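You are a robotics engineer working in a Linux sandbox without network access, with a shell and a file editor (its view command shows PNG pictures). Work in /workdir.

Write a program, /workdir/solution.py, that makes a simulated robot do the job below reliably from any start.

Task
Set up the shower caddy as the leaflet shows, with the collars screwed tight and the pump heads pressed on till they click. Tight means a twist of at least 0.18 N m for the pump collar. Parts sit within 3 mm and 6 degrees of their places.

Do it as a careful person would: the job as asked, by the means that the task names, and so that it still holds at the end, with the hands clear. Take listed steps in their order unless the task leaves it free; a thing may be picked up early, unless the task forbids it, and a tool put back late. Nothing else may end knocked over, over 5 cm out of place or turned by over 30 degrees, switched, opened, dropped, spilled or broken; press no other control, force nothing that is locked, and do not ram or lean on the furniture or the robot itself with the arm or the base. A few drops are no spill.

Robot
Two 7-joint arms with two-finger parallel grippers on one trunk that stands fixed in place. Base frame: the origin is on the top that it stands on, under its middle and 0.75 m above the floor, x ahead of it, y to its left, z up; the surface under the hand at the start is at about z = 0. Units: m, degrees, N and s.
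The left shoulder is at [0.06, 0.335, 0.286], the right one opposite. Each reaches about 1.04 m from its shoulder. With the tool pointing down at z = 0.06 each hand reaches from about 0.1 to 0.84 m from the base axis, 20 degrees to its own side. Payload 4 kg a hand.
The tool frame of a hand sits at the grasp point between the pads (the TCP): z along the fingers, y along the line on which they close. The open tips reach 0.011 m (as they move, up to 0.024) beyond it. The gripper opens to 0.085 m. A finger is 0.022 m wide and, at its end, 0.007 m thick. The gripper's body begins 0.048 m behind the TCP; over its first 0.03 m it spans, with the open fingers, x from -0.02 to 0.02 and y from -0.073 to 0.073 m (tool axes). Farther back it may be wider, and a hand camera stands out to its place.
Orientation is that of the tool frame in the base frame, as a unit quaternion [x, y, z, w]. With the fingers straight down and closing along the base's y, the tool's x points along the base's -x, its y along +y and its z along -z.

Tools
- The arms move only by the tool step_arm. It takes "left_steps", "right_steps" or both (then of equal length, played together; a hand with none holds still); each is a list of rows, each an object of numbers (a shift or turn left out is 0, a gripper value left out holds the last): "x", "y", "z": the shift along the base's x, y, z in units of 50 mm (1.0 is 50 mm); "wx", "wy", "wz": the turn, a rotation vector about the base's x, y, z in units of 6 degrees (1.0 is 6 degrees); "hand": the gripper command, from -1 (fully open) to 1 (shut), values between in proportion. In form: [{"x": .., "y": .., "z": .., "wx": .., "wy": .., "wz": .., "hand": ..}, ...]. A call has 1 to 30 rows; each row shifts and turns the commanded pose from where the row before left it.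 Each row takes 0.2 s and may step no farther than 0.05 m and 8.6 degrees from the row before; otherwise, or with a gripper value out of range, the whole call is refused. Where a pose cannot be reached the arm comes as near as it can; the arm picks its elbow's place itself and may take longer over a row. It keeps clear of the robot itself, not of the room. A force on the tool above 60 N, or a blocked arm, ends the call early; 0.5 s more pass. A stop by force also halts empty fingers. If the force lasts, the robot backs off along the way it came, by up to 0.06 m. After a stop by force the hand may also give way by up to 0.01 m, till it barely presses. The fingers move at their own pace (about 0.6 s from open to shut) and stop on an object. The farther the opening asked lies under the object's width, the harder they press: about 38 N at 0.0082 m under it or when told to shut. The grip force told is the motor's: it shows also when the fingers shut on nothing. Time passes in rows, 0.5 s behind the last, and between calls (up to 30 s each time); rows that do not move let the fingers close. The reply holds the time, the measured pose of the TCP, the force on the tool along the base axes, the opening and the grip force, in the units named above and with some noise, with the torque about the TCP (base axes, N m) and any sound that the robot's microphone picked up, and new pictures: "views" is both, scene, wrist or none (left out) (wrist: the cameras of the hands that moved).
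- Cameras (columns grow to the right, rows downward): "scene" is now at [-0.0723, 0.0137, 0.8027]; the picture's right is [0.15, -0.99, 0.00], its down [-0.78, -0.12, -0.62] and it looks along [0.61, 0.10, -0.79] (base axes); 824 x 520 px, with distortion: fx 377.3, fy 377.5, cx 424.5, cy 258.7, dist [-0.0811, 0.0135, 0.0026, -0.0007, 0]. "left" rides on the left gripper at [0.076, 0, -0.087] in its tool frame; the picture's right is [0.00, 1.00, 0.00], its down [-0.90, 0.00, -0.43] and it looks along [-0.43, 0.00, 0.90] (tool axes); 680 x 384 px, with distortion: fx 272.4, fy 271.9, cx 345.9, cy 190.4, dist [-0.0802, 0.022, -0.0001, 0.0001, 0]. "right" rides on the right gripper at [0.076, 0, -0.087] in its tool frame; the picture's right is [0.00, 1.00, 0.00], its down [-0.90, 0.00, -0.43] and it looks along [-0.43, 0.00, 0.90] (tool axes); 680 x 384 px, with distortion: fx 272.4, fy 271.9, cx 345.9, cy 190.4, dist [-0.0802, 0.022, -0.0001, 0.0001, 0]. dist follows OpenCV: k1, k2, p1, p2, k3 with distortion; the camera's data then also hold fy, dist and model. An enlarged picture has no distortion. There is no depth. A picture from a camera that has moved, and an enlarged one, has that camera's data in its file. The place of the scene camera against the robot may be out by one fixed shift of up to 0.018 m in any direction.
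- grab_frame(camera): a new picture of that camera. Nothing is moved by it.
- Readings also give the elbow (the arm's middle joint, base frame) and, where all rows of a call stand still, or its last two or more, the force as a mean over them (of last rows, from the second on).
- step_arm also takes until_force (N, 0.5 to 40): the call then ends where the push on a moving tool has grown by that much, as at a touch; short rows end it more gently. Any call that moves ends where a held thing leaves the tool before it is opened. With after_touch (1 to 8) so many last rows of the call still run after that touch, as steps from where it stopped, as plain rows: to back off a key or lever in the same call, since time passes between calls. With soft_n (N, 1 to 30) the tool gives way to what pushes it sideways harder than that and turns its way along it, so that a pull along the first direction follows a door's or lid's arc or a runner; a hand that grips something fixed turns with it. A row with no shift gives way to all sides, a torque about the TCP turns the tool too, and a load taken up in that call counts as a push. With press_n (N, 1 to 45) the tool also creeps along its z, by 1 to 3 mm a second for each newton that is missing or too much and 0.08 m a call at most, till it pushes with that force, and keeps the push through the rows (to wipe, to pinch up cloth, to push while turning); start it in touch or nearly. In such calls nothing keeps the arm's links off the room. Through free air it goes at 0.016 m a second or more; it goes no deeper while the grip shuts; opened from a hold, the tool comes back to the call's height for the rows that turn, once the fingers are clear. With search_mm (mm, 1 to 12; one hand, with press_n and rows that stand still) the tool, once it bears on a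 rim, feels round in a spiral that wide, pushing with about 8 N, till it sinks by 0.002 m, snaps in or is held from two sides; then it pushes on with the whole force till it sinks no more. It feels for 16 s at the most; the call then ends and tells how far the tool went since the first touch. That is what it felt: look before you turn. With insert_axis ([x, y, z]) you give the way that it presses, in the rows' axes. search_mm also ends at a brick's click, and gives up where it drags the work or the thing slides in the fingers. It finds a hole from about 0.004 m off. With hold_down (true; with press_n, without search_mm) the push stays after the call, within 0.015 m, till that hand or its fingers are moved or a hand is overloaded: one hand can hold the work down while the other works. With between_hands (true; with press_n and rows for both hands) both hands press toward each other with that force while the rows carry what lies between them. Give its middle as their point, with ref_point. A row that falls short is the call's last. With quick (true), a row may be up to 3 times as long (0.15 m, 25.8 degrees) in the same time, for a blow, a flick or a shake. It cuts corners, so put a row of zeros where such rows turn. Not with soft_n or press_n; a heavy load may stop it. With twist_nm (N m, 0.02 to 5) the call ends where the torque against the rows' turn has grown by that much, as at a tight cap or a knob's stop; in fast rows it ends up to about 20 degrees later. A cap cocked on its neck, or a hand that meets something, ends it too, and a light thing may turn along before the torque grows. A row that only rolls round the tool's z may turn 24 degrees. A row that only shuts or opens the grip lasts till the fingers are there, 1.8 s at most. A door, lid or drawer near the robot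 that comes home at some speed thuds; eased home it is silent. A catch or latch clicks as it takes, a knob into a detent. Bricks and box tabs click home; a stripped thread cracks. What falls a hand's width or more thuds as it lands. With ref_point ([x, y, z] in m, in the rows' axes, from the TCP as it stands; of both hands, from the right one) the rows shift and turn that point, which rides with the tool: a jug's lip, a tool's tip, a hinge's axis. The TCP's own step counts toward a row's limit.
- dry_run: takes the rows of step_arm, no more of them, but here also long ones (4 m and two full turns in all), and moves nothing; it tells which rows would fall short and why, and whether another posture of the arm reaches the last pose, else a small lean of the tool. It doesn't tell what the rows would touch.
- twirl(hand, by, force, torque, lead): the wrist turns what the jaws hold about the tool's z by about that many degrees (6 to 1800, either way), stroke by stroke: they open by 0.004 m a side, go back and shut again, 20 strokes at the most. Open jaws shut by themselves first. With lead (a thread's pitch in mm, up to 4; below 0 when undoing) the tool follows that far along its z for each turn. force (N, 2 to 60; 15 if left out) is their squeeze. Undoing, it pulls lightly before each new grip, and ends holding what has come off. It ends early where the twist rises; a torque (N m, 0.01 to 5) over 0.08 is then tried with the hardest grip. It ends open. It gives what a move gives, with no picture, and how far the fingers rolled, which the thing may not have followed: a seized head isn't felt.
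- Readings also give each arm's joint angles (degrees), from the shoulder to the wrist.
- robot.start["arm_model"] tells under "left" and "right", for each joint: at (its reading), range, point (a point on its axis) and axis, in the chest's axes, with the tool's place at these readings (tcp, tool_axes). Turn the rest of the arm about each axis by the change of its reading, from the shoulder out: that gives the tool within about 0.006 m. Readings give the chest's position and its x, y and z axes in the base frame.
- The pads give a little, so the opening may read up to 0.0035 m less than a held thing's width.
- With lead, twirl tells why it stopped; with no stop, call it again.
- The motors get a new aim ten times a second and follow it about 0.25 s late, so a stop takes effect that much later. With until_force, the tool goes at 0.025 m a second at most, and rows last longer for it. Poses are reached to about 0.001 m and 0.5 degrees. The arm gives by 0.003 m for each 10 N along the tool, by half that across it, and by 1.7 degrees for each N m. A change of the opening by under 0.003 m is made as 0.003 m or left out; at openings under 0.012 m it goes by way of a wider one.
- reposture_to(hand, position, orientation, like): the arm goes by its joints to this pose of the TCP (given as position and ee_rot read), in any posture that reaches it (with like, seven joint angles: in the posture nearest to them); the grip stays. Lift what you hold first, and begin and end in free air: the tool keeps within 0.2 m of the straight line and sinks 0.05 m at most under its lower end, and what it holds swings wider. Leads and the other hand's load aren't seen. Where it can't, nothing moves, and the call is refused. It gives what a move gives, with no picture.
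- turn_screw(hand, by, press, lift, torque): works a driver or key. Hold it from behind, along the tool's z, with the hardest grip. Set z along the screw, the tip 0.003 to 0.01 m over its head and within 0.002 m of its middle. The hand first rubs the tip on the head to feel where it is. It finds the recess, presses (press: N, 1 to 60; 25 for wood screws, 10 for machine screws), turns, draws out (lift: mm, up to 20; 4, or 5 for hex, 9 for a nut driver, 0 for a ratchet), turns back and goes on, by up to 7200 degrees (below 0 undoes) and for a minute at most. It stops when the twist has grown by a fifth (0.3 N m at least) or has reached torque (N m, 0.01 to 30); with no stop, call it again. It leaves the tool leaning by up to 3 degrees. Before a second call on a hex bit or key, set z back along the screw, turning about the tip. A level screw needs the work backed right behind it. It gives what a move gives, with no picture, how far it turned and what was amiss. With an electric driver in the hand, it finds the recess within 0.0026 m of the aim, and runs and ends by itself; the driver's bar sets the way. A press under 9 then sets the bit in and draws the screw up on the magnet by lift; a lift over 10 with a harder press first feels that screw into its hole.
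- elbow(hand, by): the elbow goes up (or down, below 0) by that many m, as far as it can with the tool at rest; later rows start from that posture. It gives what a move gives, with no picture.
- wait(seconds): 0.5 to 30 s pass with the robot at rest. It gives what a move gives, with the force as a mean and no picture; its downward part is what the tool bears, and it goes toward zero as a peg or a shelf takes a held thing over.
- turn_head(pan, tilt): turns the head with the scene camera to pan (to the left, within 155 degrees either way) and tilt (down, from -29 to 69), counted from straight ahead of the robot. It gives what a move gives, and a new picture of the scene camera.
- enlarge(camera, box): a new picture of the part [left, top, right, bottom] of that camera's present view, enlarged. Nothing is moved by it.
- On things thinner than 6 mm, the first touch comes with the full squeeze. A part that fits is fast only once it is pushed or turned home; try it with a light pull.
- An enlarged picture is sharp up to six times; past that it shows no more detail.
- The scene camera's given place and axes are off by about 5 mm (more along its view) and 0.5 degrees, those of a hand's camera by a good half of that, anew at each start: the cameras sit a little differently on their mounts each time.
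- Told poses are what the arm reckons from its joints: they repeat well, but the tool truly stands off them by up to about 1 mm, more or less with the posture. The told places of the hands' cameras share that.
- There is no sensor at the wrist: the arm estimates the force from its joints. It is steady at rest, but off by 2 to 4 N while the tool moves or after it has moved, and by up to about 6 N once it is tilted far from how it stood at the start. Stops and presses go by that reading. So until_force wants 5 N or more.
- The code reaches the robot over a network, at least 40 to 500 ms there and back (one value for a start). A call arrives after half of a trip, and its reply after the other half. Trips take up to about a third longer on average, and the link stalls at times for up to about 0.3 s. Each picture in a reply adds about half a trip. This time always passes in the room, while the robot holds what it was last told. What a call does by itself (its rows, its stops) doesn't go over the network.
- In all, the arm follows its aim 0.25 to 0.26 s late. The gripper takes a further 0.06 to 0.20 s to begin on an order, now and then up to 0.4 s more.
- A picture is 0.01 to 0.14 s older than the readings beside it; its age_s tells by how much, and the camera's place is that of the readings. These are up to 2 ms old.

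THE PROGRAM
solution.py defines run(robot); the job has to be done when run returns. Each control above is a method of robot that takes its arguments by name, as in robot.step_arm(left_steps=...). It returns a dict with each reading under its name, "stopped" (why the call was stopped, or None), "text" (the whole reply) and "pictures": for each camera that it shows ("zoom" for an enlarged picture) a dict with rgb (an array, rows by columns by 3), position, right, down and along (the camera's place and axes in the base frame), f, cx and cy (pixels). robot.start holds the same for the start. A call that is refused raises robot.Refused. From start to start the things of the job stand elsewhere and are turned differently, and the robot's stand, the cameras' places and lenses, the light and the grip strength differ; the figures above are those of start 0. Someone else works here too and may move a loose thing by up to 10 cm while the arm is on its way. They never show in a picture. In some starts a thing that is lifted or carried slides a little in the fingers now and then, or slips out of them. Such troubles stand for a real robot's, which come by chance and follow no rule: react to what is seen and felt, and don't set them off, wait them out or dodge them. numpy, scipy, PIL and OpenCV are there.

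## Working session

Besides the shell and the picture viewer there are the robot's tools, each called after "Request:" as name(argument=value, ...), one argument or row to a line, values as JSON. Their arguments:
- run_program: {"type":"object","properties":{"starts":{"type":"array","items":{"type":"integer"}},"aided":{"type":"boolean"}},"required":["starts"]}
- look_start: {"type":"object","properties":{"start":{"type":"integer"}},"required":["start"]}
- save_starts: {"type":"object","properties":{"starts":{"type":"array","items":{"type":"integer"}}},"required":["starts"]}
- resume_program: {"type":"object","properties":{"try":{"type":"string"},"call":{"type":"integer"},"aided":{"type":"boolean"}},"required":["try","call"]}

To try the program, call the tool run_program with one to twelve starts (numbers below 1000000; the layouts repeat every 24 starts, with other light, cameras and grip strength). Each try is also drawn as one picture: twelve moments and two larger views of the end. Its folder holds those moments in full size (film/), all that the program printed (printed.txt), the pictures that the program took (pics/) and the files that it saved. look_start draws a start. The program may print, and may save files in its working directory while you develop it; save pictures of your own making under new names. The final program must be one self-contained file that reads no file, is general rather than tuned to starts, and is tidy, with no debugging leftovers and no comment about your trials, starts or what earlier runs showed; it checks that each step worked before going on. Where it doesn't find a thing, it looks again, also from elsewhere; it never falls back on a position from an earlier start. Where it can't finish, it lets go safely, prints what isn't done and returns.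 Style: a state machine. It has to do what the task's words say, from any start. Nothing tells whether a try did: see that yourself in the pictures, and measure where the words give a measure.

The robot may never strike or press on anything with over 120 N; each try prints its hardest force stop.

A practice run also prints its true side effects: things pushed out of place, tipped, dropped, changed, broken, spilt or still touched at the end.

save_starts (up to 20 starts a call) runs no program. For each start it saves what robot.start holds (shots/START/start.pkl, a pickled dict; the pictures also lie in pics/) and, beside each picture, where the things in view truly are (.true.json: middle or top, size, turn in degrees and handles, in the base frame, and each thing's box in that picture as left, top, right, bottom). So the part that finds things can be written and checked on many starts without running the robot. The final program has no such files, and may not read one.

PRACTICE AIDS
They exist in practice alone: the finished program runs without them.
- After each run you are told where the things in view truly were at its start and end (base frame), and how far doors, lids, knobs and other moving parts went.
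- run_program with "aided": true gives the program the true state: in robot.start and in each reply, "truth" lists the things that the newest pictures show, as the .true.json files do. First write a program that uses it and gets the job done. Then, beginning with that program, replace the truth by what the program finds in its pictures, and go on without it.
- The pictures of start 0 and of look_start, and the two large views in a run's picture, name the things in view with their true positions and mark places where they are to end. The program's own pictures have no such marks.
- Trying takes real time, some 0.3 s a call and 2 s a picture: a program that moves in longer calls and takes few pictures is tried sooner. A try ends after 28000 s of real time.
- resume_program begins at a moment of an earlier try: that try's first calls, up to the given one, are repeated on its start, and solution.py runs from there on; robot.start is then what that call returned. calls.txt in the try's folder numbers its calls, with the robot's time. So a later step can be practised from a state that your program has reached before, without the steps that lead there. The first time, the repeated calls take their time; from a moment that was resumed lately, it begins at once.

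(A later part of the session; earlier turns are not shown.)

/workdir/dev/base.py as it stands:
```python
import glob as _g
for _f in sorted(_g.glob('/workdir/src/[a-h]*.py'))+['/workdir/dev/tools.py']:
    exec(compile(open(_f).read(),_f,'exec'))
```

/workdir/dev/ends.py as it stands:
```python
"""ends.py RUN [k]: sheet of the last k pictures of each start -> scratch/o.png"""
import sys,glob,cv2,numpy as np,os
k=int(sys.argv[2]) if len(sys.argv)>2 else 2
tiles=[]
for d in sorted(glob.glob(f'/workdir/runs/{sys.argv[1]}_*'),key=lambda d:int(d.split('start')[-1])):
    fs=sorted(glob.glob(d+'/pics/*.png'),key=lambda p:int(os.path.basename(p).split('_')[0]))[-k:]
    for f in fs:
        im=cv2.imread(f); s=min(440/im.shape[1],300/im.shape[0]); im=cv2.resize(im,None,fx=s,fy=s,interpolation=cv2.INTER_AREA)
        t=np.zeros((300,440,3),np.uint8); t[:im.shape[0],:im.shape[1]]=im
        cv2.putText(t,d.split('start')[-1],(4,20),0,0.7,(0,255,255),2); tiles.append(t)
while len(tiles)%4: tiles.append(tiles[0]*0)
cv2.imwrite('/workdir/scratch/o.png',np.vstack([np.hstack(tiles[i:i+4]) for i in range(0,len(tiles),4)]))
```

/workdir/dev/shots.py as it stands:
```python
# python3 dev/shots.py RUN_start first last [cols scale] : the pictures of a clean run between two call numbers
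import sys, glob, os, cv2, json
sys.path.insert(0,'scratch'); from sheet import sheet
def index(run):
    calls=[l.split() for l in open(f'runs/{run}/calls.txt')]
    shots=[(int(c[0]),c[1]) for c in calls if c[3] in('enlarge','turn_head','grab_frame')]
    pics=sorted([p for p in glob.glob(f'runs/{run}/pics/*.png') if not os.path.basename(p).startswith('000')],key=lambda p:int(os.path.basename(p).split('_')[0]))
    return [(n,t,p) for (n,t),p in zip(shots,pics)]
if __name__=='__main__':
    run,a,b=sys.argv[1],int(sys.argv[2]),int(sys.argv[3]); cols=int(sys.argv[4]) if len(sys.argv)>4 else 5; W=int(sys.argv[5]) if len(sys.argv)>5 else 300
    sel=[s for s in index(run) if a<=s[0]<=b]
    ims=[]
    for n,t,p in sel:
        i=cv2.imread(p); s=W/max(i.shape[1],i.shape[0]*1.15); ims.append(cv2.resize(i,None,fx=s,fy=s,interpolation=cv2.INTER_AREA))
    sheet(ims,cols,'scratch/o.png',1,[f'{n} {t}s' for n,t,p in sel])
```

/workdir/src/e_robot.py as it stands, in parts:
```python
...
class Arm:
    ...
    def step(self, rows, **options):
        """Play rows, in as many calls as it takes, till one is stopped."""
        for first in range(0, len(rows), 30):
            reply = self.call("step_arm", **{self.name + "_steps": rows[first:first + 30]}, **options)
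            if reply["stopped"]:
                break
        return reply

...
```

Request:
run_program(
  starts=[134,135,136,137,138,139,140],
)

```text
start 134: the program ran to its end; ended at 1222 s after 502 calls; force stops 0; side effects: none; picture: runs/047_start134/film.png
truly, at the start (base frame, m): shower caddy middle [0.519, -0.041, 0.015], turned -73.0 degrees; refill bottle middle [0.689, -0.329, 0.068], turned 135.0 degrees; pump tube middle [0.295, 0.073, 0.084], turned 135.0 degrees; name plate middle [0.689, -0.223, 0.021], turned 135.0 degrees; refill bottle middle [0.545, -0.305, 0.055], turned 131.0 degrees; pump tube middle [0.242, 0.126, 0.084], turned 135.0 degrees; name plate middle [0.795, -0.329, 0.021], turned 135.0 degrees; refill bottle middle [0.702, -0.436, 0.06], turned -135.0 degrees; pump tube middle [0.189, 0.179, 0.084], turned 135.0 degrees; name plate middle [0.742, -0.276, 0.021], turned 135.0 degrees; drip dish middle [0.896, -0.261, 0.023], turned -89.0 degrees; soap grid middle [0.803, -0.209, 0.02], turned 135.0 degrees; olive soap middle [0.718, -0.166, 0.023], turned 111.0 degrees; hand brush middle [0.3, 0.17, 0.054], turned -101.0 degrees; pump collar middle [0.464, 0.227, 0.019], turned -83.0 degrees; pump head middle [0.391, 0.17, 0.032], turned 135.0 degrees
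truly, at the end (base frame, m): shower caddy middle [0.519, -0.041, 0.015], turned -73.0 degrees; refill bottle middle [0.496, 0.086, 0.064], turned -162.0 degrees; pump tube middle [0.495, 0.086, 0.086], turned 123.0 degrees; name plate middle [0.447, 0.071, 0.035], turned 107.0 degrees; refill bottle middle [0.518, 0.014, 0.064], turned 18.0 degrees; pump tube middle [0.517, 0.015, 0.086], turned 108.0 degrees; name plate middle [0.469, -0.002, 0.035], turned 107.0 degrees; refill bottle middle [0.54, -0.058, 0.064], turned -72.0 degrees; pump tube middle [0.54, -0.058, 0.086], turned 60.0 degrees; name plate middle [0.491, -0.072, 0.035], turned 107.0 degrees; drip dish middle [0.557, -0.164, 0.033], turned -73.0 degrees; soap grid middle [0.558, -0.163, 0.045], turned 107.0 degrees; olive soap middle [0.557, -0.163, 0.063], turned 107.0 degrees; hand brush middle [0.555, -0.106, 0.052], turned 107.0 degrees; pump collar middle [0.496, 0.086, 0.115], turned -81.0 degrees; pump head middle [0.485, 0.083, 0.155], turned -72.0 degrees
the caddy is set up

start 135: the program ran to its end; ended at 1486 s after 590 calls; force stops 0; side effects: none; picture: runs/047_start135/film.png
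truly, at the start (base frame, m): shower caddy middle [0.581, -0.08, 0.015], turned 58.0 degrees; refill bottle middle [0.688, -0.356, 0.068], turned -79.0 degrees; pump tube middle [0.29, 0.071, 0.084], turned 135.0 degrees; name plate middle [0.689, -0.223, 0.021], turned 135.0 degrees; refill bottle middle [0.597, -0.27, 0.068], turned -46.0 degrees; pump tube middle [0.237, 0.124, 0.084], turned 135.0 degrees; name plate middle [0.795, -0.329, 0.021], turned 135.0 degrees; refill bottle middle [0.842, -0.436, 0.025], turned -87.0 degrees; pump tube middle [0.184, 0.177, 0.084], turned 135.0 degrees; name plate middle [0.742, -0.276, 0.021], turned 135.0 degrees; drip dish middle [0.926, -0.252, 0.023], turned 52.0 degrees; soap grid middle [0.841, -0.162, 0.02], turned 179.0 degrees; olive soap middle [0.745, -0.101, 0.021], turned 113.0 degrees; hand brush middle [0.205, 0.044, 0.044], turned 34.0 degrees; pump collar middle [0.44, 0.243, 0.019], turned -30.0 degrees; pump head middle [0.386, 0.166, 0.032], turned 135.0 degrees
truly, at the end (base frame, m): shower caddy middle [0.58, -0.08, 0.015], turned 58.0 degrees; refill bottle middle [0.499, -0.181, 0.064], turned -31.0 degrees; pump tube middle [0.499, -0.181, 0.086], turned 134.0 degrees; name plate middle [0.543, -0.208, 0.035], turned -122.0 degrees; refill bottle middle [0.54, -0.117, 0.064], turned -32.0 degrees; pump tube middle [0.54, -0.117, 0.086], turned 132.0 degrees; name plate middle [0.582, -0.145, 0.035], turned -121.0 degrees; refill bottle middle [0.579, -0.053, 0.064], turned 58.0 degrees; pump tube middle [0.58, -0.054, 0.086], turned 150.0 degrees; name plate middle [0.622, -0.081, 0.035], turned -122.0 degrees; drip dish middle [0.648, 0.029, 0.033], turned 58.0 degrees; soap grid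 middle [0.648, 0.029, 0.045], turned 58.0 degrees; olive soap middle [0.648, 0.029, 0.063], turned 58.0 degrees; hand brush middle [0.606, -0.01, 0.052], turned 59.0 degrees; pump collar middle [0.499, -0.181, 0.115], turned -79.0 degrees; pump head middle [0.508, -0.186, 0.155], turned 59.0 degrees
grid: there is no way to it from where the arms stood
grid: it is not where it was
the caddy is set up

start 136: the program ran to its end; ended at 1475 s after 565 calls; force stops 0; side effects: none; picture: runs/047_start136/film.png
truly, at the start (base frame, m): shower caddy middle [0.555, -0.035, 0.015], turned -80.0 degrees; refill bottle middle [0.405, -0.37, 0.068], turned 90.0 degrees; pump tube middle [0.405, 0.195, 0.084], turned 90.0 degrees; name plate middle [0.48, -0.295, 0.021], turned 90.0 degrees; refill bottle middle [0.383, -0.257, 0.068], turned 114.0 degrees; pump tube middle [0.405, 0.27, 0.084], turned 90.0 degrees; name plate middle [0.48, -0.445, 0.021], turned 90.0 degrees; refill bottle middle [0.343, -0.446, 0.063], turned -125.0 degrees; pump tube middle [0.405, 0.345, 0.084], turned 90.0 degrees; name plate middle [0.48, -0.37, 0.021], turned 90.0 degrees; drip dish middle [0.629, -0.475, 0.023], turned 74.0 degrees; soap grid middle [0.57, -0.365, 0.02], turned 90.0 degrees; olive soap middle [0.57, -0.29, 0.023], turned 90.0 degrees; hand brush middle [0.602, 0.341, 0.054], turned 132.0 degrees; pump collar middle [0.598, 0.218, 0.019], turned 96.0 degrees; pump head middle [0.54, 0.195, 0.032], turned 90.0 degrees
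truly, at the end (base frame, m): shower caddy middle [0.555, -0.035, 0.015], turned -80.0 degrees; refill bottle middle [0.547, 0.093, 0.064], turned 101.0 degrees; pump tube middle [0.547, 0.094, 0.086], turned 71.0 degrees; name plate middle [0.497, 0.083, 0.035], turned 100.0 degrees; refill bottle middle [0.56, 0.019, 0.064], turned -169.0 degrees; pump tube middle [0.56, 0.019, 0.086], turned 70.0 degrees; name plate middle [0.51, 0.01, 0.035], turned -79.0 degrees; refill bottle middle [0.574, -0.055, 0.064], turned 11.0 degrees; pump tube middle [0.575, -0.055, 0.086], turned 56.0 degrees; name plate middle [0.524, -0.064, 0.035], turned -80.0 degrees; drip dish middle [0.578, -0.161, 0.033], turned 100.0 degrees; soap grid middle [0.578, -0.161, 0.045], turned 100.0 degrees; olive soap middle [0.577, -0.161, 0.063], turned 101.0 degrees; hand brush middle [0.583, -0.104, 0.052], turned 100.0 degrees; pump collar middle [0.547, 0.093, 0.115], turned -38.0 degrees; pump head middle [0.537, 0.092, 0.156], turned -79.0 degrees
soap: it is off the middle
the caddy is set up

start 137: the program ran to its end; ended at 1344 s after 569 calls; force stops 0; side effects: none; picture: runs/047_start137/film.png
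truly, at the start (base frame, m): shower caddy middle [0.557, 0.016, 0.015], turned 160.0 degrees; refill bottle middle [0.689, -0.329, 0.068], turned 135.0 degrees; pump tube middle [0.29, 0.071, 0.084], turned 135.0 degrees; name plate middle [0.689, -0.223, 0.021], turned 135.0 degrees; refill bottle middle [0.622, -0.29, 0.068], turned -115.0 degrees; pump tube middle [0.237, 0.124, 0.084], turned 135.0 degrees; name plate middle [0.795, -0.329, 0.021], turned 135.0 degrees; refill bottle middle [0.744, -0.402, 0.068], turned 16.0 degrees; pump tube middle [0.184, 0.177, 0.084], turned 135.0 degrees; name plate middle [0.742, -0.276, 0.021], turned 135.0 degrees; drip dish middle [0.901, -0.297, 0.021], turned -109.0 degrees; soap grid middle [0.803, -0.209, 0.02], turned 135.0 degrees; olive soap middle [0.75, -0.156, 0.023], turned 135.0 degrees; hand brush middle [0.323, 0.336, 0.054], turned -16.0 degrees; pump collar middle [0.449, 0.217, 0.019], turned 27.0 degrees; pump head middle [0.386, 0.166, 0.032], turned 135.0 degrees
truly, at the end (base frame, m): shower caddy middle [0.557, 0.016, 0.015], turned 160.0 degrees; refill bottle middle [0.672, -0.043, 0.064], turned -109.0 degrees; pump tube middle [0.672, -0.043, 0.086], turned 102.0 degrees; name plate middle [0.69, 0.005, 0.035], turned 160.0 degrees; refill bottle middle [0.602, -0.017, 0.064], turned -109.0 degrees; pump tube middle [0.602, -0.017, 0.086], turned 86.0 degrees; name plate middle [0.62, 0.031, 0.035], turned -20.0 degrees; refill bottle middle [0.531, 0.009, 0.064], turned -20.0 degrees; pump tube middle [0.532, 0.008, 0.086], turned 70.0 degrees; name plate middle [0.549, 0.057, 0.035], turned -20.0 degrees; drip dish middle [0.437, 0.06, 0.033], turned -20.0 degrees; soap grid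 middle [0.438, 0.061, 0.045], turned 160.0 degrees; olive soap middle [0.438, 0.061, 0.063], turned 159.0 degrees; hand brush middle [0.484, 0.027, 0.052], turned 161.0 degrees; pump collar middle [0.672, -0.043, 0.115], turned -6.0 degrees; pump head middle [0.675, -0.033, 0.155], turned 160.0 degrees
teal plate: it had to be put down
soap: it is off the middle
the caddy is set up

start 138: the program ran to its end; ended at 1809 s after 666 calls; force stops 0; side effects: none; picture: runs/047_start138/film.png
truly, at the start (base frame, m): shower caddy middle [0.51, -0.027, 0.015], turned -107.0 degrees; refill bottle middle [0.678, -0.34, 0.068], turned -158.0 degrees; pump tube middle [0.29, 0.071, 0.084], turned 135.0 degrees; name plate middle [0.689, -0.223, 0.021], turned 135.0 degrees; refill bottle middle [0.499, -0.245, 0.025], turned -107.0 degrees; pump tube middle [0.237, 0.124, 0.084], turned 135.0 degrees; name plate middle [0.795, -0.329, 0.021], turned 135.0 degrees; refill bottle middle [0.742, -0.382, 0.068], turned 135.0 degrees; pump tube middle [0.184, 0.177, 0.084], turned 135.0 degrees; name plate middle [0.742, -0.276, 0.021], turned 135.0 degrees; drip dish middle [0.877, -0.28, 0.023], turned -62.0 degrees; soap grid middle [0.803, -0.209, 0.02], turned 135.0 degrees; olive soap middle [0.779, -0.11, 0.023], turned 78.0 degrees; hand brush middle [0.302, 0.33, 0.054], turned 44.0 degrees; pump collar middle [0.429, 0.206, 0.019], turned 121.0 degrees; pump head middle [0.386, 0.166, 0.032], turned 135.0 degrees
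truly, at the end (base frame, m): shower caddy middle [0.507, -0.029, 0.015], turned -107.0 degrees; refill bottle middle [0.558, 0.089, 0.064], turned -107.0 degrees; pump tube middle [0.558, 0.089, 0.086], turned 120.0 degrees; name plate middle [0.51, 0.103, 0.035], turned 73.0 degrees; refill bottle middle [0.537, 0.017, 0.064], turned 164.0 degrees; pump tube middle [0.536, 0.017, 0.086], turned 102.0 degrees; name plate middle [0.488, 0.032, 0.035], turned 73.0 degrees; refill bottle middle [0.514, -0.055, 0.064], turned -106.0 degrees; pump tube middle [0.514, -0.054, 0.086], turned 59.0 degrees; name plate middle [0.466, -0.039, 0.035], turned 73.0 degrees; drip dish middle [0.47, -0.152, 0.033], turned -107.0 degrees; soap grid middle [0.47, -0.151, 0.045], turned 73.0 degrees; olive soap middle [0.469, -0.151, 0.063], turned 73.0 degrees; hand brush middle [0.499, -0.103, 0.052], turned 73.0 degrees; pump collar middle [0.558, 0.089, 0.115], turned 100.0 degrees; pump head middle [0.548, 0.092, 0.155], turned -107.0 degrees
purple plate: the right arm was stopped: stopped in row 11 (right hand): the held thing left the tool; the commanded pose is now the measured one
purple plate: it had to be put down
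purple plate: the left arm was stopped: stopped in row 6 (left hand): the held thing left the tool; the commanded pose is now the measured one
orange plate: it has slid too far in the fingers
orange plate: it had to be put down
the caddy is set up

start 139: the program ran to its end; ended at 1564 s after 652 calls; force stops 0; side effects: none; picture: runs/047_start139/film.png
truly, at the start (base frame, m): shower caddy middle [0.52, -0.075, 0.015], turned 134.0 degrees; refill bottle middle [0.63, -0.416, 0.025], turned 134.0 degrees; pump tube middle [0.271, 0.059, 0.084], turned 132.0 degrees; name plate middle [0.69, -0.223, 0.021], turned 136.0 degrees; refill bottle middle [0.62, -0.29, 0.068], turned -42.0 degrees; pump tube middle [0.22, 0.115, 0.084], turned 132.0 degrees; name plate middle [0.797, -0.328, 0.021], turned 136.0 degrees; refill bottle middle [0.767, -0.402, 0.068], turned -52.0 degrees; pump tube middle [0.17, 0.171, 0.084], turned 132.0 degrees; name plate middle [0.744, -0.275, 0.021], turned 136.0 degrees; drip dish middle [0.915, -0.245, 0.023], turned -74.0 degrees; soap grid middle [0.803, -0.188, 0.02], turned 158.0 degrees; olive soap middle [0.747, -0.1, 0.022], turned -85.0 degrees; hand brush middle [0.312, 0.302, 0.054], turned 96.0 degrees; pump collar middle [0.401, 0.216, 0.019], turned 142.0 degrees; pump head middle [0.371, 0.15, 0.032], turned 132.0 degrees
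truly, at the end (base frame, m): shower caddy middle [0.519, -0.075, 0.015], turned 135.0 degrees; refill bottle middle [0.598, -0.177, 0.064], turned -137.0 degrees; pump tube middle [0.598, -0.177, 0.086], turned 85.0 degrees; name plate middle [0.634, -0.141, 0.035], turned -46.0 degrees; refill bottle middle [0.545, -0.124, 0.064], turned -135.0 degrees; pump tube middle [0.546, -0.124, 0.086], turned 90.0 degrees; name plate middle [0.582, -0.088, 0.035], turned -46.0 degrees; refill bottle middle [0.492, -0.07, 0.064], turned -134.0 degrees; pump tube middle [0.493, -0.07, 0.086], turned 47.0 degrees; name plate middle [0.529, -0.035, 0.035], turned -45.0 degrees; drip dish middle [0.429, 0.016, 0.033], turned -45.0 degrees; soap grid middle [0.429, 0.016, 0.045], turned 135.0 degrees; olive soap middle [0.43, 0.016, 0.063], turned -45.0 degrees; hand brush middle [0.457, -0.034, 0.052], turned 136.0 degrees; pump collar middle [0.598, -0.177, 0.115], turned 26.0 degrees; pump head middle [0.605, -0.17, 0.155], turned 135.0 degrees
dish: the right arm was stopped: stopped in row 4 (right hand): the held thing left the tool; the commanded pose is now the measured one
the caddy is set up

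start 140: the program ran to its end; ended at 1183 s after 523 calls; force stops 0; side effects: none; picture: runs/047_start140/film.png
truly, at the start (base frame, m): shower caddy middle [0.486, -0.088, 0.015], turned -21.0 degrees; refill bottle middle [0.396, -0.358, 0.068], turned 85.0 degrees; pump tube middle [0.426, 0.192, 0.084], turned 95.0 degrees; name plate middle [0.477, -0.289, 0.021], turned 85.0 degrees; refill bottle middle [0.402, -0.283, 0.068], turned 85.0 degrees; pump tube middle [0.42, 0.266, 0.084], turned 95.0 degrees; name plate middle [0.465, -0.439, 0.021], turned 85.0 degrees; refill bottle middle [0.412, -0.448, 0.068], turned -138.0 degrees; pump tube middle [0.413, 0.341, 0.084], turned 95.0 degrees; name plate middle [0.471, -0.364, 0.021], turned 85.0 degrees; drip dish middle [0.569, -0.492, 0.022], turned 118.0 degrees; soap grid middle [0.54, -0.366, 0.02], turned 101.0 degrees; olive soap middle [0.639, -0.278, 0.022], turned 71.0 degrees; hand brush middle [0.472, 0.248, 0.054], turned -151.0 degrees; pump collar middle [0.491, 0.197, 0.019], turned 95.0 degrees; pump head middle [0.561, 0.203, 0.032], turned 95.0 degrees
truly, at the end (base frame, m): shower caddy middle [0.486, -0.088, 0.015], turned -22.0 degrees; refill bottle middle [0.372, -0.027, 0.064], turned -110.0 degrees; pump tube middle [0.373, -0.027, 0.086], turned 87.0 degrees; name plate middle [0.353, -0.075, 0.035], turned 158.0 degrees; refill bottle middle [0.442, -0.055, 0.064], turned 69.0 degrees; pump tube middle [0.442, -0.055, 0.086], turned 68.0 degrees; name plate middle [0.423, -0.103, 0.035], turned -22.0 degrees; refill bottle middle [0.512, -0.083, 0.064], turned -111.0 degrees; pump tube middle [0.511, -0.083, 0.086], turned 54.0 degrees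; name plate middle [0.493, -0.13, 0.035], turned -22.0 degrees; drip dish middle [0.605, -0.135, 0.033], turned 158.0 degrees; soap grid middle [0.605, -0.135, 0.045], turned 158.0 degrees; olive soap middle [0.605, -0.135, 0.063], turned 158.0 degrees; hand brush middle [0.559, -0.101, 0.052], turned 159.0 degrees; pump collar middle [0.512, -0.083, 0.115], turned -37.0 degrees; pump head middle [0.507, -0.092, 0.155], turned -22.0 degrees
soap: it is off the middle
the caddy is set up
```

```bash
cd /workdir; python3 dev/ends.py 047; cat dev/measure.py | head -40
```

```text
cat: dev/measure.py: No such file or directory
```

View /workdir/scratch/o.png

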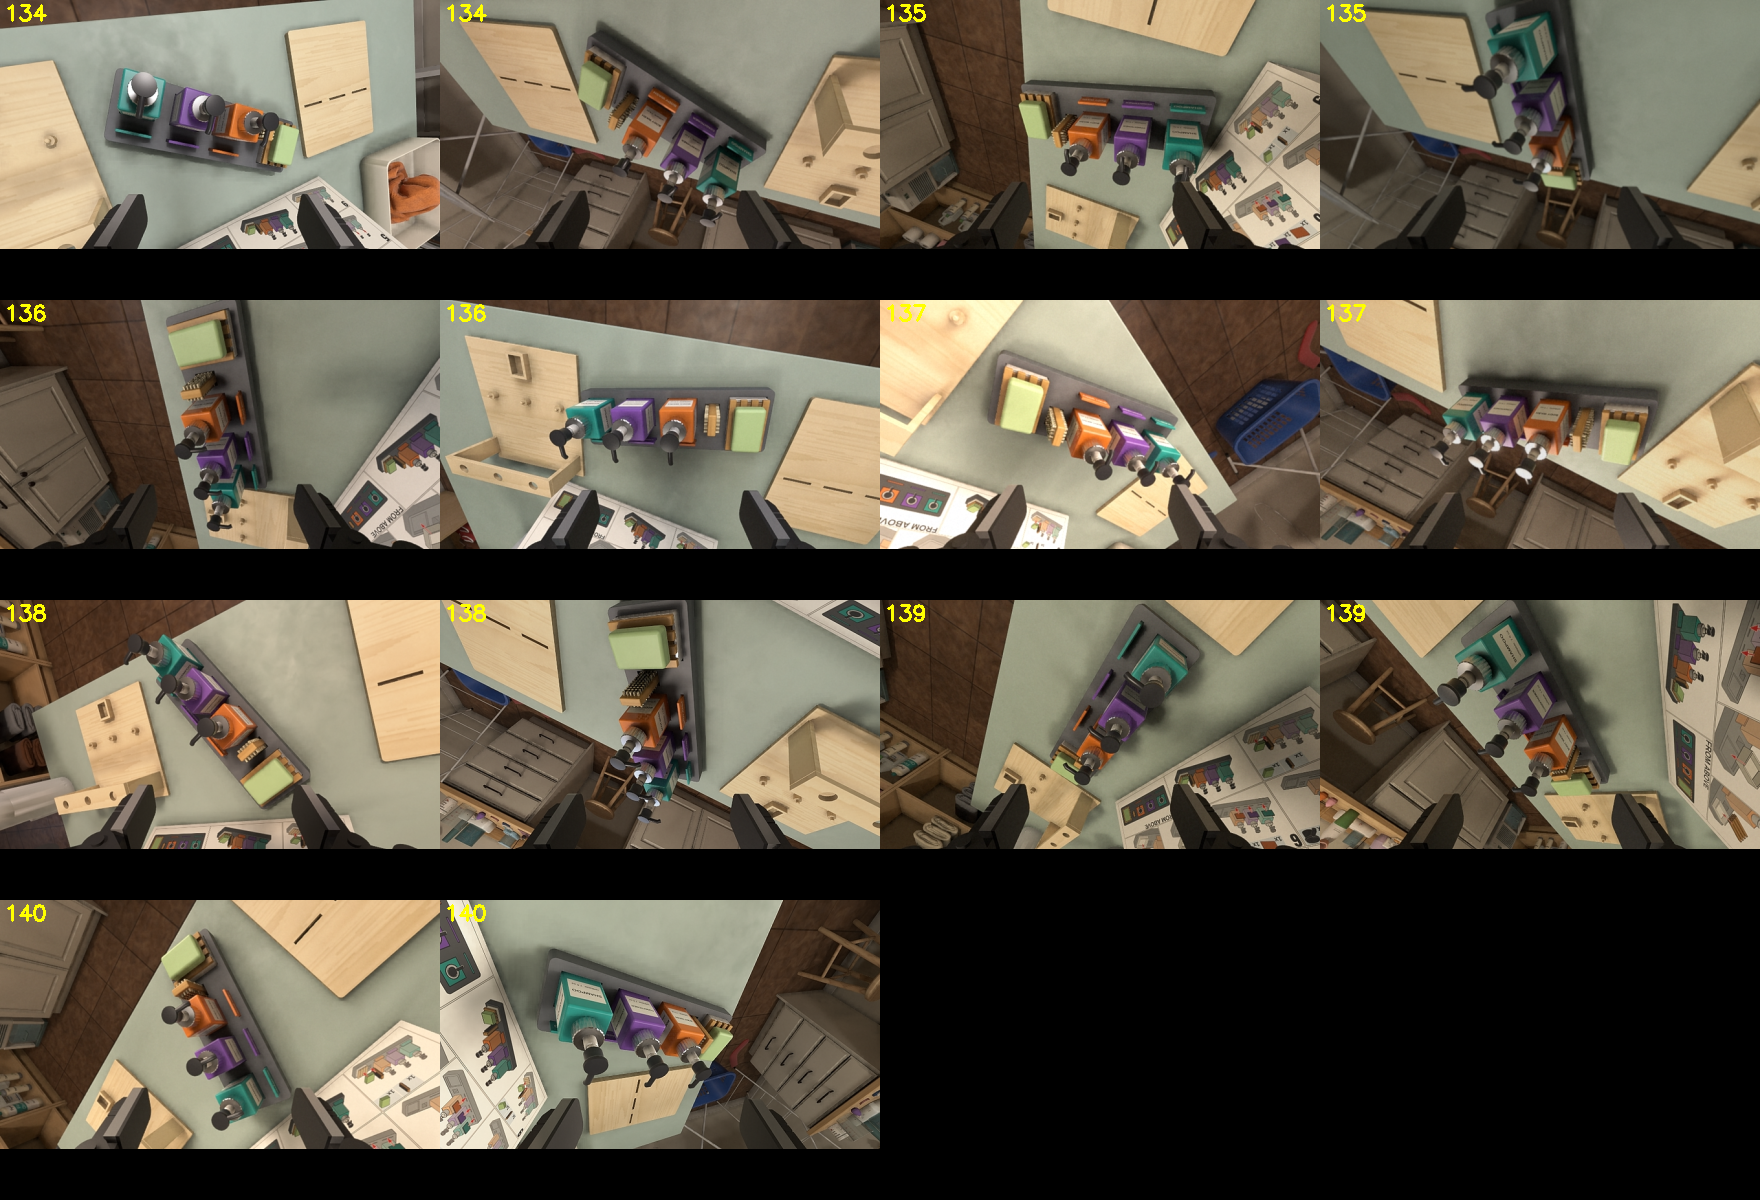

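```bash
cd /workdir; cmp solution.py scratch/final_v3.py && echo same; ls runs/047_start134; ls dev
```

```text
same
calls.txt
film
film.png
pics
printed.txt
solution.py
after.py
base.py
brief.sh
ctx.sh
d1.py
d2.py
d3.py
d4.py
d5.py
d6.py
data.py
drop.py
ends.py
final.py
heads.py
hook.py
m1.py
m2.py
m3.py
m4.py
m5.py
m6.py
offline.py
only.py
p1.py
p2.py
p20.py
p21.py
p3.py
p4.py
p5.py
probe_lib.py
rebuild.py
replay.py
resume.py
resume2.py
scen.py
shots.py
slide.py
stop.py
stop2.py
stop3.py
sum.sh
t1.py
t10.py
t11.py
t12.py
t13.py
t2.py
t3.py
t4.py
t5.py
t6.py
t7.py
t8.py
t9.py
tools.py
unused.py
```

Request:
run_program(
  starts=[141,142,143,144,145,146,147],
)

```text
start 141: the program ran to its end; ended at 1442 s after 517 calls; force stops 0; side effects: none; picture: runs/048_start141/film.png
truly, at the start (base frame, m): shower caddy middle [0.489, -0.07, 0.015], turned 132.0 degrees; refill bottle middle [0.684, -0.332, 0.068], turned 136.0 degrees; pump tube middle [0.282, 0.062, 0.084], turned 136.0 degrees; name plate middle [0.682, -0.226, 0.021], turned 136.0 degrees; refill bottle middle [0.61, -0.261, 0.068], turned 29.0 degrees; pump tube middle [0.229, 0.114, 0.084], turned 136.0 degrees; name plate middle [0.79, -0.329, 0.021], turned 136.0 degrees; refill bottle middle [0.752, -0.406, 0.068], turned -110.0 degrees; pump tube middle [0.175, 0.167, 0.084], turned 136.0 degrees; name plate middle [0.736, -0.277, 0.021], turned 136.0 degrees; drip dish middle [0.866, -0.262, 0.023], turned 151.0 degrees; soap grid middle [0.794, -0.209, 0.02], turned 136.0 degrees; olive soap middle [0.784, -0.096, 0.021], turned -74.0 degrees; hand brush middle [0.321, 0.287, 0.054], turned 125.0 degrees; pump collar middle [0.478, 0.207, 0.014], turned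 92.0 degrees; pump head middle [0.377, 0.158, 0.032], turned 136.0 degrees
truly, at the end (base frame, m): shower caddy middle [0.489, -0.07, 0.015], turned 132.0 degrees; refill bottle middle [0.564, -0.175, 0.064], turned -137.0 degrees; pump tube middle [0.564, -0.175, 0.086], turned 90.0 degrees; name plate middle [0.601, -0.14, 0.035], turned -48.0 degrees; refill bottle middle [0.514, -0.119, 0.064], turned -48.0 degrees; pump tube middle [0.514, -0.12, 0.086], turned 87.0 degrees; name plate middle [0.551, -0.085, 0.035], turned -48.0 degrees; refill bottle middle [0.462, -0.064, 0.064], turned -138.0 degrees; pump tube middle [0.462, -0.064, 0.086], turned 58.0 degrees; name plate middle [0.5, -0.029, 0.035], turned -48.0 degrees; drip dish middle [0.402, 0.024, 0.033], turned -48.0 degrees; soap grid middle [0.401, 0.024, 0.045], turned 132.0 degrees; olive soap middle [0.402, 0.024, 0.063], turned -47.0 degrees; hand brush middle [0.428, -0.026, 0.052], turned 133.0 degrees; pump collar middle [0.564, -0.175, 0.115], turned 39.0 degrees; pump head middle [0.572, -0.168, 0.155], turned 133.0 degrees
the caddy is set up

start 142: the program ran to its end; ended at 1209 s after 505 calls; force stops 0; side effects: none; picture: runs/048_start142/film.png
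truly, at the start (base frame, m): shower caddy middle [0.501, -0.13, 0.015], turned -162.0 degrees; refill bottle middle [0.37, -0.374, 0.068], turned -78.0 degrees; pump tube middle [0.405, 0.195, 0.084], turned 90.0 degrees; name plate middle [0.465, -0.301, 0.021], turned 86.0 degrees; refill bottle middle [0.39, -0.296, 0.068], turned 86.0 degrees; pump tube middle [0.405, 0.27, 0.084], turned 90.0 degrees; name plate middle [0.456, -0.45, 0.021], turned 86.0 degrees; refill bottle middle [0.402, -0.468, 0.068], turned 76.0 degrees; pump tube middle [0.405, 0.345, 0.084], turned 90.0 degrees; name plate middle [0.461, -0.376, 0.021], turned 86.0 degrees; drip dish middle [0.546, -0.456, 0.023], turned 86.0 degrees; soap grid middle [0.551, -0.376, 0.02], turned 86.0 degrees; olive soap middle [0.555, -0.301, 0.023], turned 86.0 degrees; hand brush middle [0.611, 0.353, 0.054], turned 60.0 degrees; pump collar middle [0.625, 0.222, 0.019], turned 172.0 degrees; pump head middle [0.54, 0.195, 0.032], turned 90.0 degrees
truly, at the end (base frame, m): shower caddy middle [0.5, -0.13, 0.015], turned -162.0 degrees; refill bottle middle [0.627, -0.104, 0.064], turned -71.0 degrees; pump tube middle [0.627, -0.104, 0.086], turned 48.0 degrees; name plate middle [0.611, -0.056, 0.035], turned -162.0 degrees; refill bottle middle [0.555, -0.128, 0.064], turned 109.0 degrees; pump tube middle [0.556, -0.128, 0.086], turned 50.0 degrees; name plate middle [0.54, -0.079, 0.035], turned -162.0 degrees; refill bottle middle [0.484, -0.151, 0.064], turned 109.0 degrees; pump tube middle [0.484, -0.151, 0.086], turned 47.0 degrees; name plate middle [0.469, -0.103, 0.035], turned -162.0 degrees; drip dish middle [0.379, -0.17, 0.033], turned -162.0 degrees; soap grid middle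 [0.379, -0.169, 0.045], turned -162.0 degrees; olive soap middle [0.379, -0.169, 0.063], turned -162.0 degrees; hand brush middle [0.436, -0.168, 0.052], turned -161.0 degrees; pump collar middle [0.627, -0.104, 0.115], turned 163.0 degrees; pump head middle [0.481, -0.141, 0.155], turned -162.0 degrees
the caddy is set up

start 143: the program ran to its end; ended at 1183 s after 511 calls; force stops 0; side effects: none; picture: runs/048_start143/film.png
truly, at the start (base frame, m): shower caddy middle [0.466, -0.05, 0.015], turned 135.0 degrees; refill bottle middle [0.471, -0.379, 0.068], turned 98.0 degrees; pump tube middle [0.41, 0.194, 0.084], turned 88.0 degrees; name plate middle [0.515, -0.302, 0.021], turned 90.0 degrees; refill bottle middle [0.44, -0.302, 0.068], turned 90.0 degrees; pump tube middle [0.412, 0.269, 0.084], turned 88.0 degrees; name plate middle [0.515, -0.452, 0.021], turned 90.0 degrees; refill bottle middle [0.362, -0.533, 0.025], turned -53.0 degrees; pump tube middle [0.414, 0.344, 0.084], turned 88.0 degrees; name plate middle [0.515, -0.377, 0.021], turned 90.0 degrees; drip dish middle [0.597, -0.495, 0.023], turned -66.0 degrees; soap grid middle [0.605, -0.372, 0.02], turned 90.0 degrees; olive soap middle [0.617, -0.274, 0.023], turned -56.0 degrees; hand brush middle [0.607, 0.264, 0.054], turned 88.0 degrees; pump collar middle [0.477, 0.215, 0.019], turned -77.0 degrees; pump head middle [0.545, 0.19, 0.032], turned 88.0 degrees
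truly, at the end (base frame, m): shower caddy middle [0.466, -0.049, 0.015], turned 135.0 degrees; refill bottle middle [0.547, -0.15, 0.064], turned -134.0 degrees; pump tube middle [0.547, -0.151, 0.086], turned 60.0 degrees; name plate middle [0.583, -0.114, 0.035], turned 135.0 degrees; refill bottle middle [0.493, -0.097, 0.064], turned 46.0 degrees; pump tube middle [0.44, -0.045, 0.086], turned 66.0 degrees; name plate middle [0.529, -0.062, 0.035], turned 135.0 degrees; refill bottle middle [0.44, -0.044, 0.064], turned -134.0 degrees; pump tube middle [0.494, -0.097, 0.086], turned 47.0 degrees; name plate middle [0.476, -0.008, 0.035], turned 135.0 degrees; drip dish middle [0.375, 0.041, 0.033], turned -45.0 degrees; soap grid middle [0.375, 0.041, 0.045], turned 135.0 degrees; olive soap middle [0.376, 0.041, 0.063], turned -45.0 degrees; hand brush middle [0.404, -0.009, 0.052], turned 134.0 degrees; pump collar middle [0.493, -0.097, 0.115], turned -136.0 degrees; pump head middle [0.554, -0.143, 0.155], turned 136.0 degrees
the caddy is set up

start 144: the program ran to its end; ended at 1307 s after 311 calls; force stops 0; side effects: none; picture: runs/048_start144/film.png
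truly, at the start (base frame, m): shower caddy middle [0.527, -0.036, 0.015], turned -23.0 degrees; refill bottle middle [0.706, -0.312, 0.068], turned 131.0 degrees; pump tube middle [0.268, 0.071, 0.084], turned 132.0 degrees; name plate middle [0.689, -0.223, 0.021], turned 135.0 degrees; refill bottle middle [0.612, -0.276, 0.068], turned -129.0 degrees; pump tube middle [0.217, 0.127, 0.084], turned 132.0 degrees; name plate middle [0.795, -0.329, 0.021], turned 135.0 degrees; refill bottle middle [0.8, -0.489, 0.025], turned -45.0 degrees; pump tube middle [0.167, 0.182, 0.084], turned 132.0 degrees; name plate middle [0.742, -0.276, 0.021], turned 135.0 degrees; drip dish middle [0.913, -0.277, 0.022], turned -102.0 degrees; soap grid middle [0.803, -0.209, 0.02], turned 135.0 degrees; olive soap middle [0.75, -0.156, 0.023], turned 135.0 degrees; hand brush middle [0.363, 0.257, 0.054], turned 132.0 degrees; pump collar middle [0.316, 0.114, 0.019], turned 132.0 degrees; pump head middle [0.368, 0.161, 0.032], turned 132.0 degrees
truly, at the end (base frame, m): shower caddy middle [0.527, -0.036, 0.015], turned -23.0 degrees; refill bottle middle [0.415, 0.028, 0.064], turned 158.0 degrees; pump tube middle [0.415, 0.028, 0.086], turned 144.0 degrees; name plate middle [0.689, -0.223, 0.021], turned 135.0 degrees; refill bottle middle [0.484, -0.002, 0.064], turned -112.0 degrees; pump tube middle [0.484, -0.002, 0.086], turned 144.0 degrees; name plate middle [0.795, -0.329, 0.021], turned 135.0 degrees; refill bottle middle [0.553, -0.031, 0.064], turned 66.0 degrees; pump tube middle [0.554, -0.03, 0.087], turned 142.0 degrees; name plate middle [0.742, -0.276, 0.021], turned 135.0 degrees; drip dish middle [0.913, -0.277, 0.022], turned -102.0 degrees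; soap grid middle [0.803, -0.209, 0.02], turned 135.0 degrees; olive soap middle [0.75, -0.156, 0.023], turned 135.0 degrees; hand brush middle [0.363, 0.257, 0.054], turned 132.0 degrees; pump collar middle [0.415, 0.028, 0.115], turned 74.0 degrees; pump head middle [0.368, 0.161, 0.032], turned 132.0 degrees
collar: it is not where it was
collar: there is no way to carry it
collar: there is no free place to put it down
collar: there is no free place to put it down
collar: the left arm has no clear way back
collar: there is no free place to put it down
collar: there is no free place to put it down
collar: there is no free place to put it down
collar: there is no free place to put it down
collar: there is no free place to put it down
collar: there is no free place to put it down
collar: there is no free place to put it down
collar: there is no free place to put it down
collar: there is no free place to put it down
collar: there is no free place to put it down
not done: collar, head, head, head, teal plate, purple plate, orange plate, dish, grid, soap, brush

start 145: the program ran to its end; ended at 1195 s after 496 calls; force stops 0; side effects: none; picture: runs/048_start145/film.png
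truly, at the start (base frame, m): shower caddy middle [0.487, 0.008, 0.015], turned -175.0 degrees; refill bottle middle [0.405, -0.37, 0.068], turned 90.0 degrees; pump tube middle [0.396, 0.202, 0.084], turned 90.0 degrees; name plate middle [0.48, -0.295, 0.021], turned 90.0 degrees; refill bottle middle [0.371, -0.282, 0.068], turned -25.0 degrees; pump tube middle [0.396, 0.277, 0.084], turned 90.0 degrees; name plate middle [0.48, -0.445, 0.021], turned 90.0 degrees; refill bottle middle [0.337, -0.467, 0.062], turned 12.0 degrees; pump tube middle [0.396, 0.352, 0.084], turned 90.0 degrees; name plate middle [0.48, -0.37, 0.021], turned 90.0 degrees; drip dish middle [0.599, -0.473, 0.023], turned -116.0 degrees; soap grid middle [0.57, -0.365, 0.02], turned 90.0 degrees; olive soap middle [0.609, -0.26, 0.023], turned 144.0 degrees; hand brush middle [0.61, 0.239, 0.054], turned 139.0 degrees; pump collar middle [0.626, 0.389, 0.015], turned -157.0 degrees; pump head middle [0.531, 0.202, 0.032], turned 90.0 degrees
truly, at the end (base frame, m): shower caddy middle [0.487, 0.008, 0.015], turned -175.0 degrees; refill bottle middle [0.616, 0.003, 0.064], turned 96.0 degrees; pump tube middle [0.616, 0.004, 0.086], turned 67.0 degrees; name plate middle [0.611, 0.054, 0.035], turned 5.0 degrees; refill bottle middle [0.541, -0.003, 0.064], turned 6.0 degrees; pump tube middle [0.541, -0.003, 0.086], turned 68.0 degrees; name plate middle [0.537, 0.048, 0.035], turned -175.0 degrees; refill bottle middle [0.466, -0.009, 0.064], turned 5.0 degrees; pump tube middle [0.466, -0.01, 0.086], turned 52.0 degrees; name plate middle [0.461, 0.042, 0.035], turned -176.0 degrees; drip dish middle [0.36, -0.003, 0.033], turned 5.0 degrees; soap grid middle [0.36, -0.003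, 0.045], turned -175.0 degrees; olive soap middle [0.36, -0.003, 0.063], turned -175.0 degrees; hand brush middle [0.415, -0.014, 0.052], turned 6.0 degrees; pump collar middle [0.616, 0.003, 0.115], turned 155.0 degrees; pump head middle [0.465, 0.001, 0.155], turned -175.0 degrees
the caddy is set up

start 146: the program ran to its end; ended at 1859 s after 762 calls; force stops 0; side effects: none; picture: runs/048_start146/film.png
truly, at the start (base frame, m): shower caddy middle [0.487, -0.096, 0.015], turned 179.0 degrees; refill bottle middle [0.405, -0.37, 0.068], turned 90.0 degrees; pump tube middle [0.405, 0.195, 0.084], turned 90.0 degrees; name plate middle [0.48, -0.295, 0.021], turned 90.0 degrees; refill bottle middle [0.425, -0.188, 0.043], turned 169.0 degrees; pump tube middle [0.405, 0.27, 0.084], turned 90.0 degrees; name plate middle [0.48, -0.445, 0.021], turned 90.0 degrees; refill bottle middle [0.458, -0.544, 0.025], turned 133.0 degrees; pump tube middle [0.405, 0.345, 0.084], turned 90.0 degrees; name plate middle [0.48, -0.37, 0.021], turned 90.0 degrees; drip dish middle [0.628, -0.483, 0.023], turned -138.0 degrees; soap grid middle [0.605, -0.372, 0.02], turned -11.0 degrees; olive soap middle [0.532, -0.256, 0.023], turned 86.0 degrees; hand brush middle [0.595, 0.323, 0.054], turned 178.0 degrees; pump collar middle [0.623, 0.167, 0.019], turned -106.0 degrees; pump head middle [0.54, 0.195, 0.032], turned 90.0 degrees
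truly, at the end (base frame, m): shower caddy middle [0.487, -0.098, 0.015], turned 180.0 degrees; refill bottle middle [0.615, -0.114, 0.064], turned 91.0 degrees; pump tube middle [0.615, -0.114, 0.086], turned 45.0 degrees; name plate middle [0.615, -0.063, 0.035], turned 180.0 degrees; refill bottle middle [0.54, -0.113, 0.064], turned 90.0 degrees; pump tube middle [0.541, -0.114, 0.086], turned 61.0 degrees; name plate middle [0.54, -0.062, 0.035], turned 180.0 degrees; refill bottle middle [0.466, -0.112, 0.064], turned 0.0 degrees; pump tube middle [0.466, -0.113, 0.086], turned 46.0 degrees; name plate middle [0.465, -0.062, 0.035], turned 180.0 degrees; drip dish middle [0.359, -0.097, 0.033], turned 0.0 degrees; soap grid middle [0.359, -0.097, 0.045], turned 0.0 degrees; olive soap middle [0.36, -0.098, 0.063], turned 179.0 degrees; hand brush middle [0.414, -0.112, 0.052], turned 0.0 degrees; pump collar middle [0.615, -0.114, 0.115], turned -146.0 degrees; pump head middle [0.466, -0.102, 0.155], turned 179.0 degrees
collar: it is not where it was
collar: the left arm was stopped: stopped in row 11 (left hand): the held thing left the tool; the commanded pose is now the measured one
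head: the right arm was stopped: stopped in row 9 (right hand): the held thing left the tool; the commanded pose is now the measured one
soap: it is off the middle
brush: the left arm was stopped: stopped in row 6 (left hand): the held thing left the tool; the commanded pose is now the measured one
brush: the left arm was stopped: stopped in row 8 (left hand): the held thing left the tool; the commanded pose is now the measured one
the caddy is set up

start 147: the program ran to its end; ended at 1640 s after 674 calls; force stops 0; side effects: none; picture: runs/048_start147/film.png
truly, at the start (base frame, m): shower caddy middle [0.495, -0.1, 0.015], turned -14.0 degrees; refill bottle middle [0.407, -0.378, 0.068], turned 92.0 degrees; pump tube middle [0.405, 0.195, 0.084], turned 90.0 degrees; name plate middle [0.48, -0.301, 0.021], turned 92.0 degrees; refill bottle middle [0.406, -0.264, 0.068], turned 131.0 degrees; pump tube middle [0.405, 0.27, 0.084], turned 90.0 degrees; name plate middle [0.484, -0.451, 0.021], turned 92.0 degrees; refill bottle middle [0.375, -0.478, 0.068], turned 27.0 degrees; pump tube middle [0.405, 0.345, 0.084], turned 90.0 degrees; name plate middle [0.482, -0.376, 0.021], turned 92.0 degrees; drip dish middle [0.606, -0.494, 0.021], turned 110.0 degrees; soap grid middle [0.602, -0.371, 0.02], turned -175.0 degrees; olive soap middle [0.632, -0.28, 0.023], turned 86.0 degrees; hand brush middle [0.347, 0.266, 0.044], turned -131.0 degrees; pump collar middle [0.615, 0.162, 0.019], turned -147.0 degrees; pump head middle [0.54, 0.195, 0.032], turned 90.0 degrees
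truly, at the end (base frame, m): shower caddy middle [0.495, -0.1, 0.015], turned -14.0 degrees; refill bottle middle [0.374, -0.056, 0.064], turned 167.0 degrees; pump tube middle [0.374, -0.056, 0.086], turned 77.0 degrees; name plate middle [0.363, -0.106, 0.035], turned 167.0 degrees; refill bottle middle [0.447, -0.073, 0.064], turned 77.0 degrees; pump tube middle [0.447, -0.073, 0.086], turned 68.0 degrees; name plate middle [0.436, -0.123, 0.035], turned -14.0 degrees; refill bottle middle [0.521, -0.091, 0.064], turned 76.0 degrees; pump tube middle [0.52, -0.09, 0.086], turned 47.0 degrees; name plate middle [0.509, -0.141, 0.035], turned -14.0 degrees; drip dish middle [0.62, -0.131, 0.033], turned 167.0 degrees; soap grid middle [0.62, -0.131, 0.045], turned -13.0 degrees; olive soap middle [0.62, -0.13, 0.063], turned 166.0 degrees; hand brush middle [0.57, -0.103, 0.052], turned 167.0 degrees; pump collar middle [0.374, -0.056, 0.115], turned -170.0 degrees; pump head middle [0.518, -0.1, 0.155], turned -13.0 degrees
collar: it has slid too far in the fingers
collar: it had to be put down
brush: the right arm was stopped: stopped in row 9 (right hand): the held thing left the tool; the commanded pose is now the measured one
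the caddy is set up
```

```bash
cd /workdir; sed -n 215,311p runs/048_start144/calls.txt | awk '{printf "%s:%s:%s  ",$1,$2,$4}' | sed 's/step_arm/s/g;s/enlarge/E/g'; echo; python3 dev/shots.py 048_start144 236 311 6 300; cp scratch/o.png scratch/o2.png; python3 dev/ends.py 048; (python3 dev/rebuild.py 048_start144 > scratch/a.txt 2>&1 &)
```

```text
215:615.2:s  216:619.9:s  217:621.8:s  218:623.1:turn_head  219:623.6:E  220:624.1:E  221:626.4:s  222:631.0:s  223:631.4:E  224:631.9:E  225:632.4:E  226:635.9:turn_head  227:636.4:E  228:642.0:s  229:642.4:E  230:645.9:s  231:646.3:E  232:646.8:E  233:653.0:s  234:655.5:s  235:655.8:E  236:656.3:E  237:660.6:s  238:663.8:s  239:664.2:E  240:667.9:s  241:668.2:E  242:668.7:E  243:674.2:s  244:677.4:s  245:677.8:E  246:678.2:E  247:683.4:s  248:683.8:E  249:688.6:s  250:688.9:E  251:689.5:E  252:709.6:s  253:714.1:s  254:715.9:s  255:717.2:turn_head  256:717.7:E  257:718.2:E  258:721.9:s  259:724.0:s  260:726.1:s  261:728.1:s  262:730.1:s  263:732.7:s  264:733.0:E  265:733.5:E  266:737.1:s  267:740.9:s  268:742.8:s  269:744.4:s  270:744.7:E  271:745.2:E  272:747.9:s  273:751.7:s  274:802.1:twirl  275:803.4:s  276:804.7:s  277:845.8:twirl  278:847.0:s  279:849.2:s  280:849.5:E  281:850.0:E  282:862.5:s  283:866.8:s  284:869.6:elbow  285:871.5:s  286:872.9:turn_head  287:873.3:E  288:873.9:E  289:877.4:s  290:879.5:s  291:881.5:s  292:891.9:s  293:923.1:s  294:954.4:s  295:960.4:s  296:991.6:s  297:1022.8:s  298:1054.1:s  299:1085.3:s  300:1116.6:s  301:1147.8:s  302:1179.0:s  303:1210.2:s  304:1241.4:s  305:1274.6:s  306:1276.2:s  307:1278.0:s  308:1287.8:s  309:1294.6:s  310:1297.0:s  311:1306.8:reposture_to  
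```

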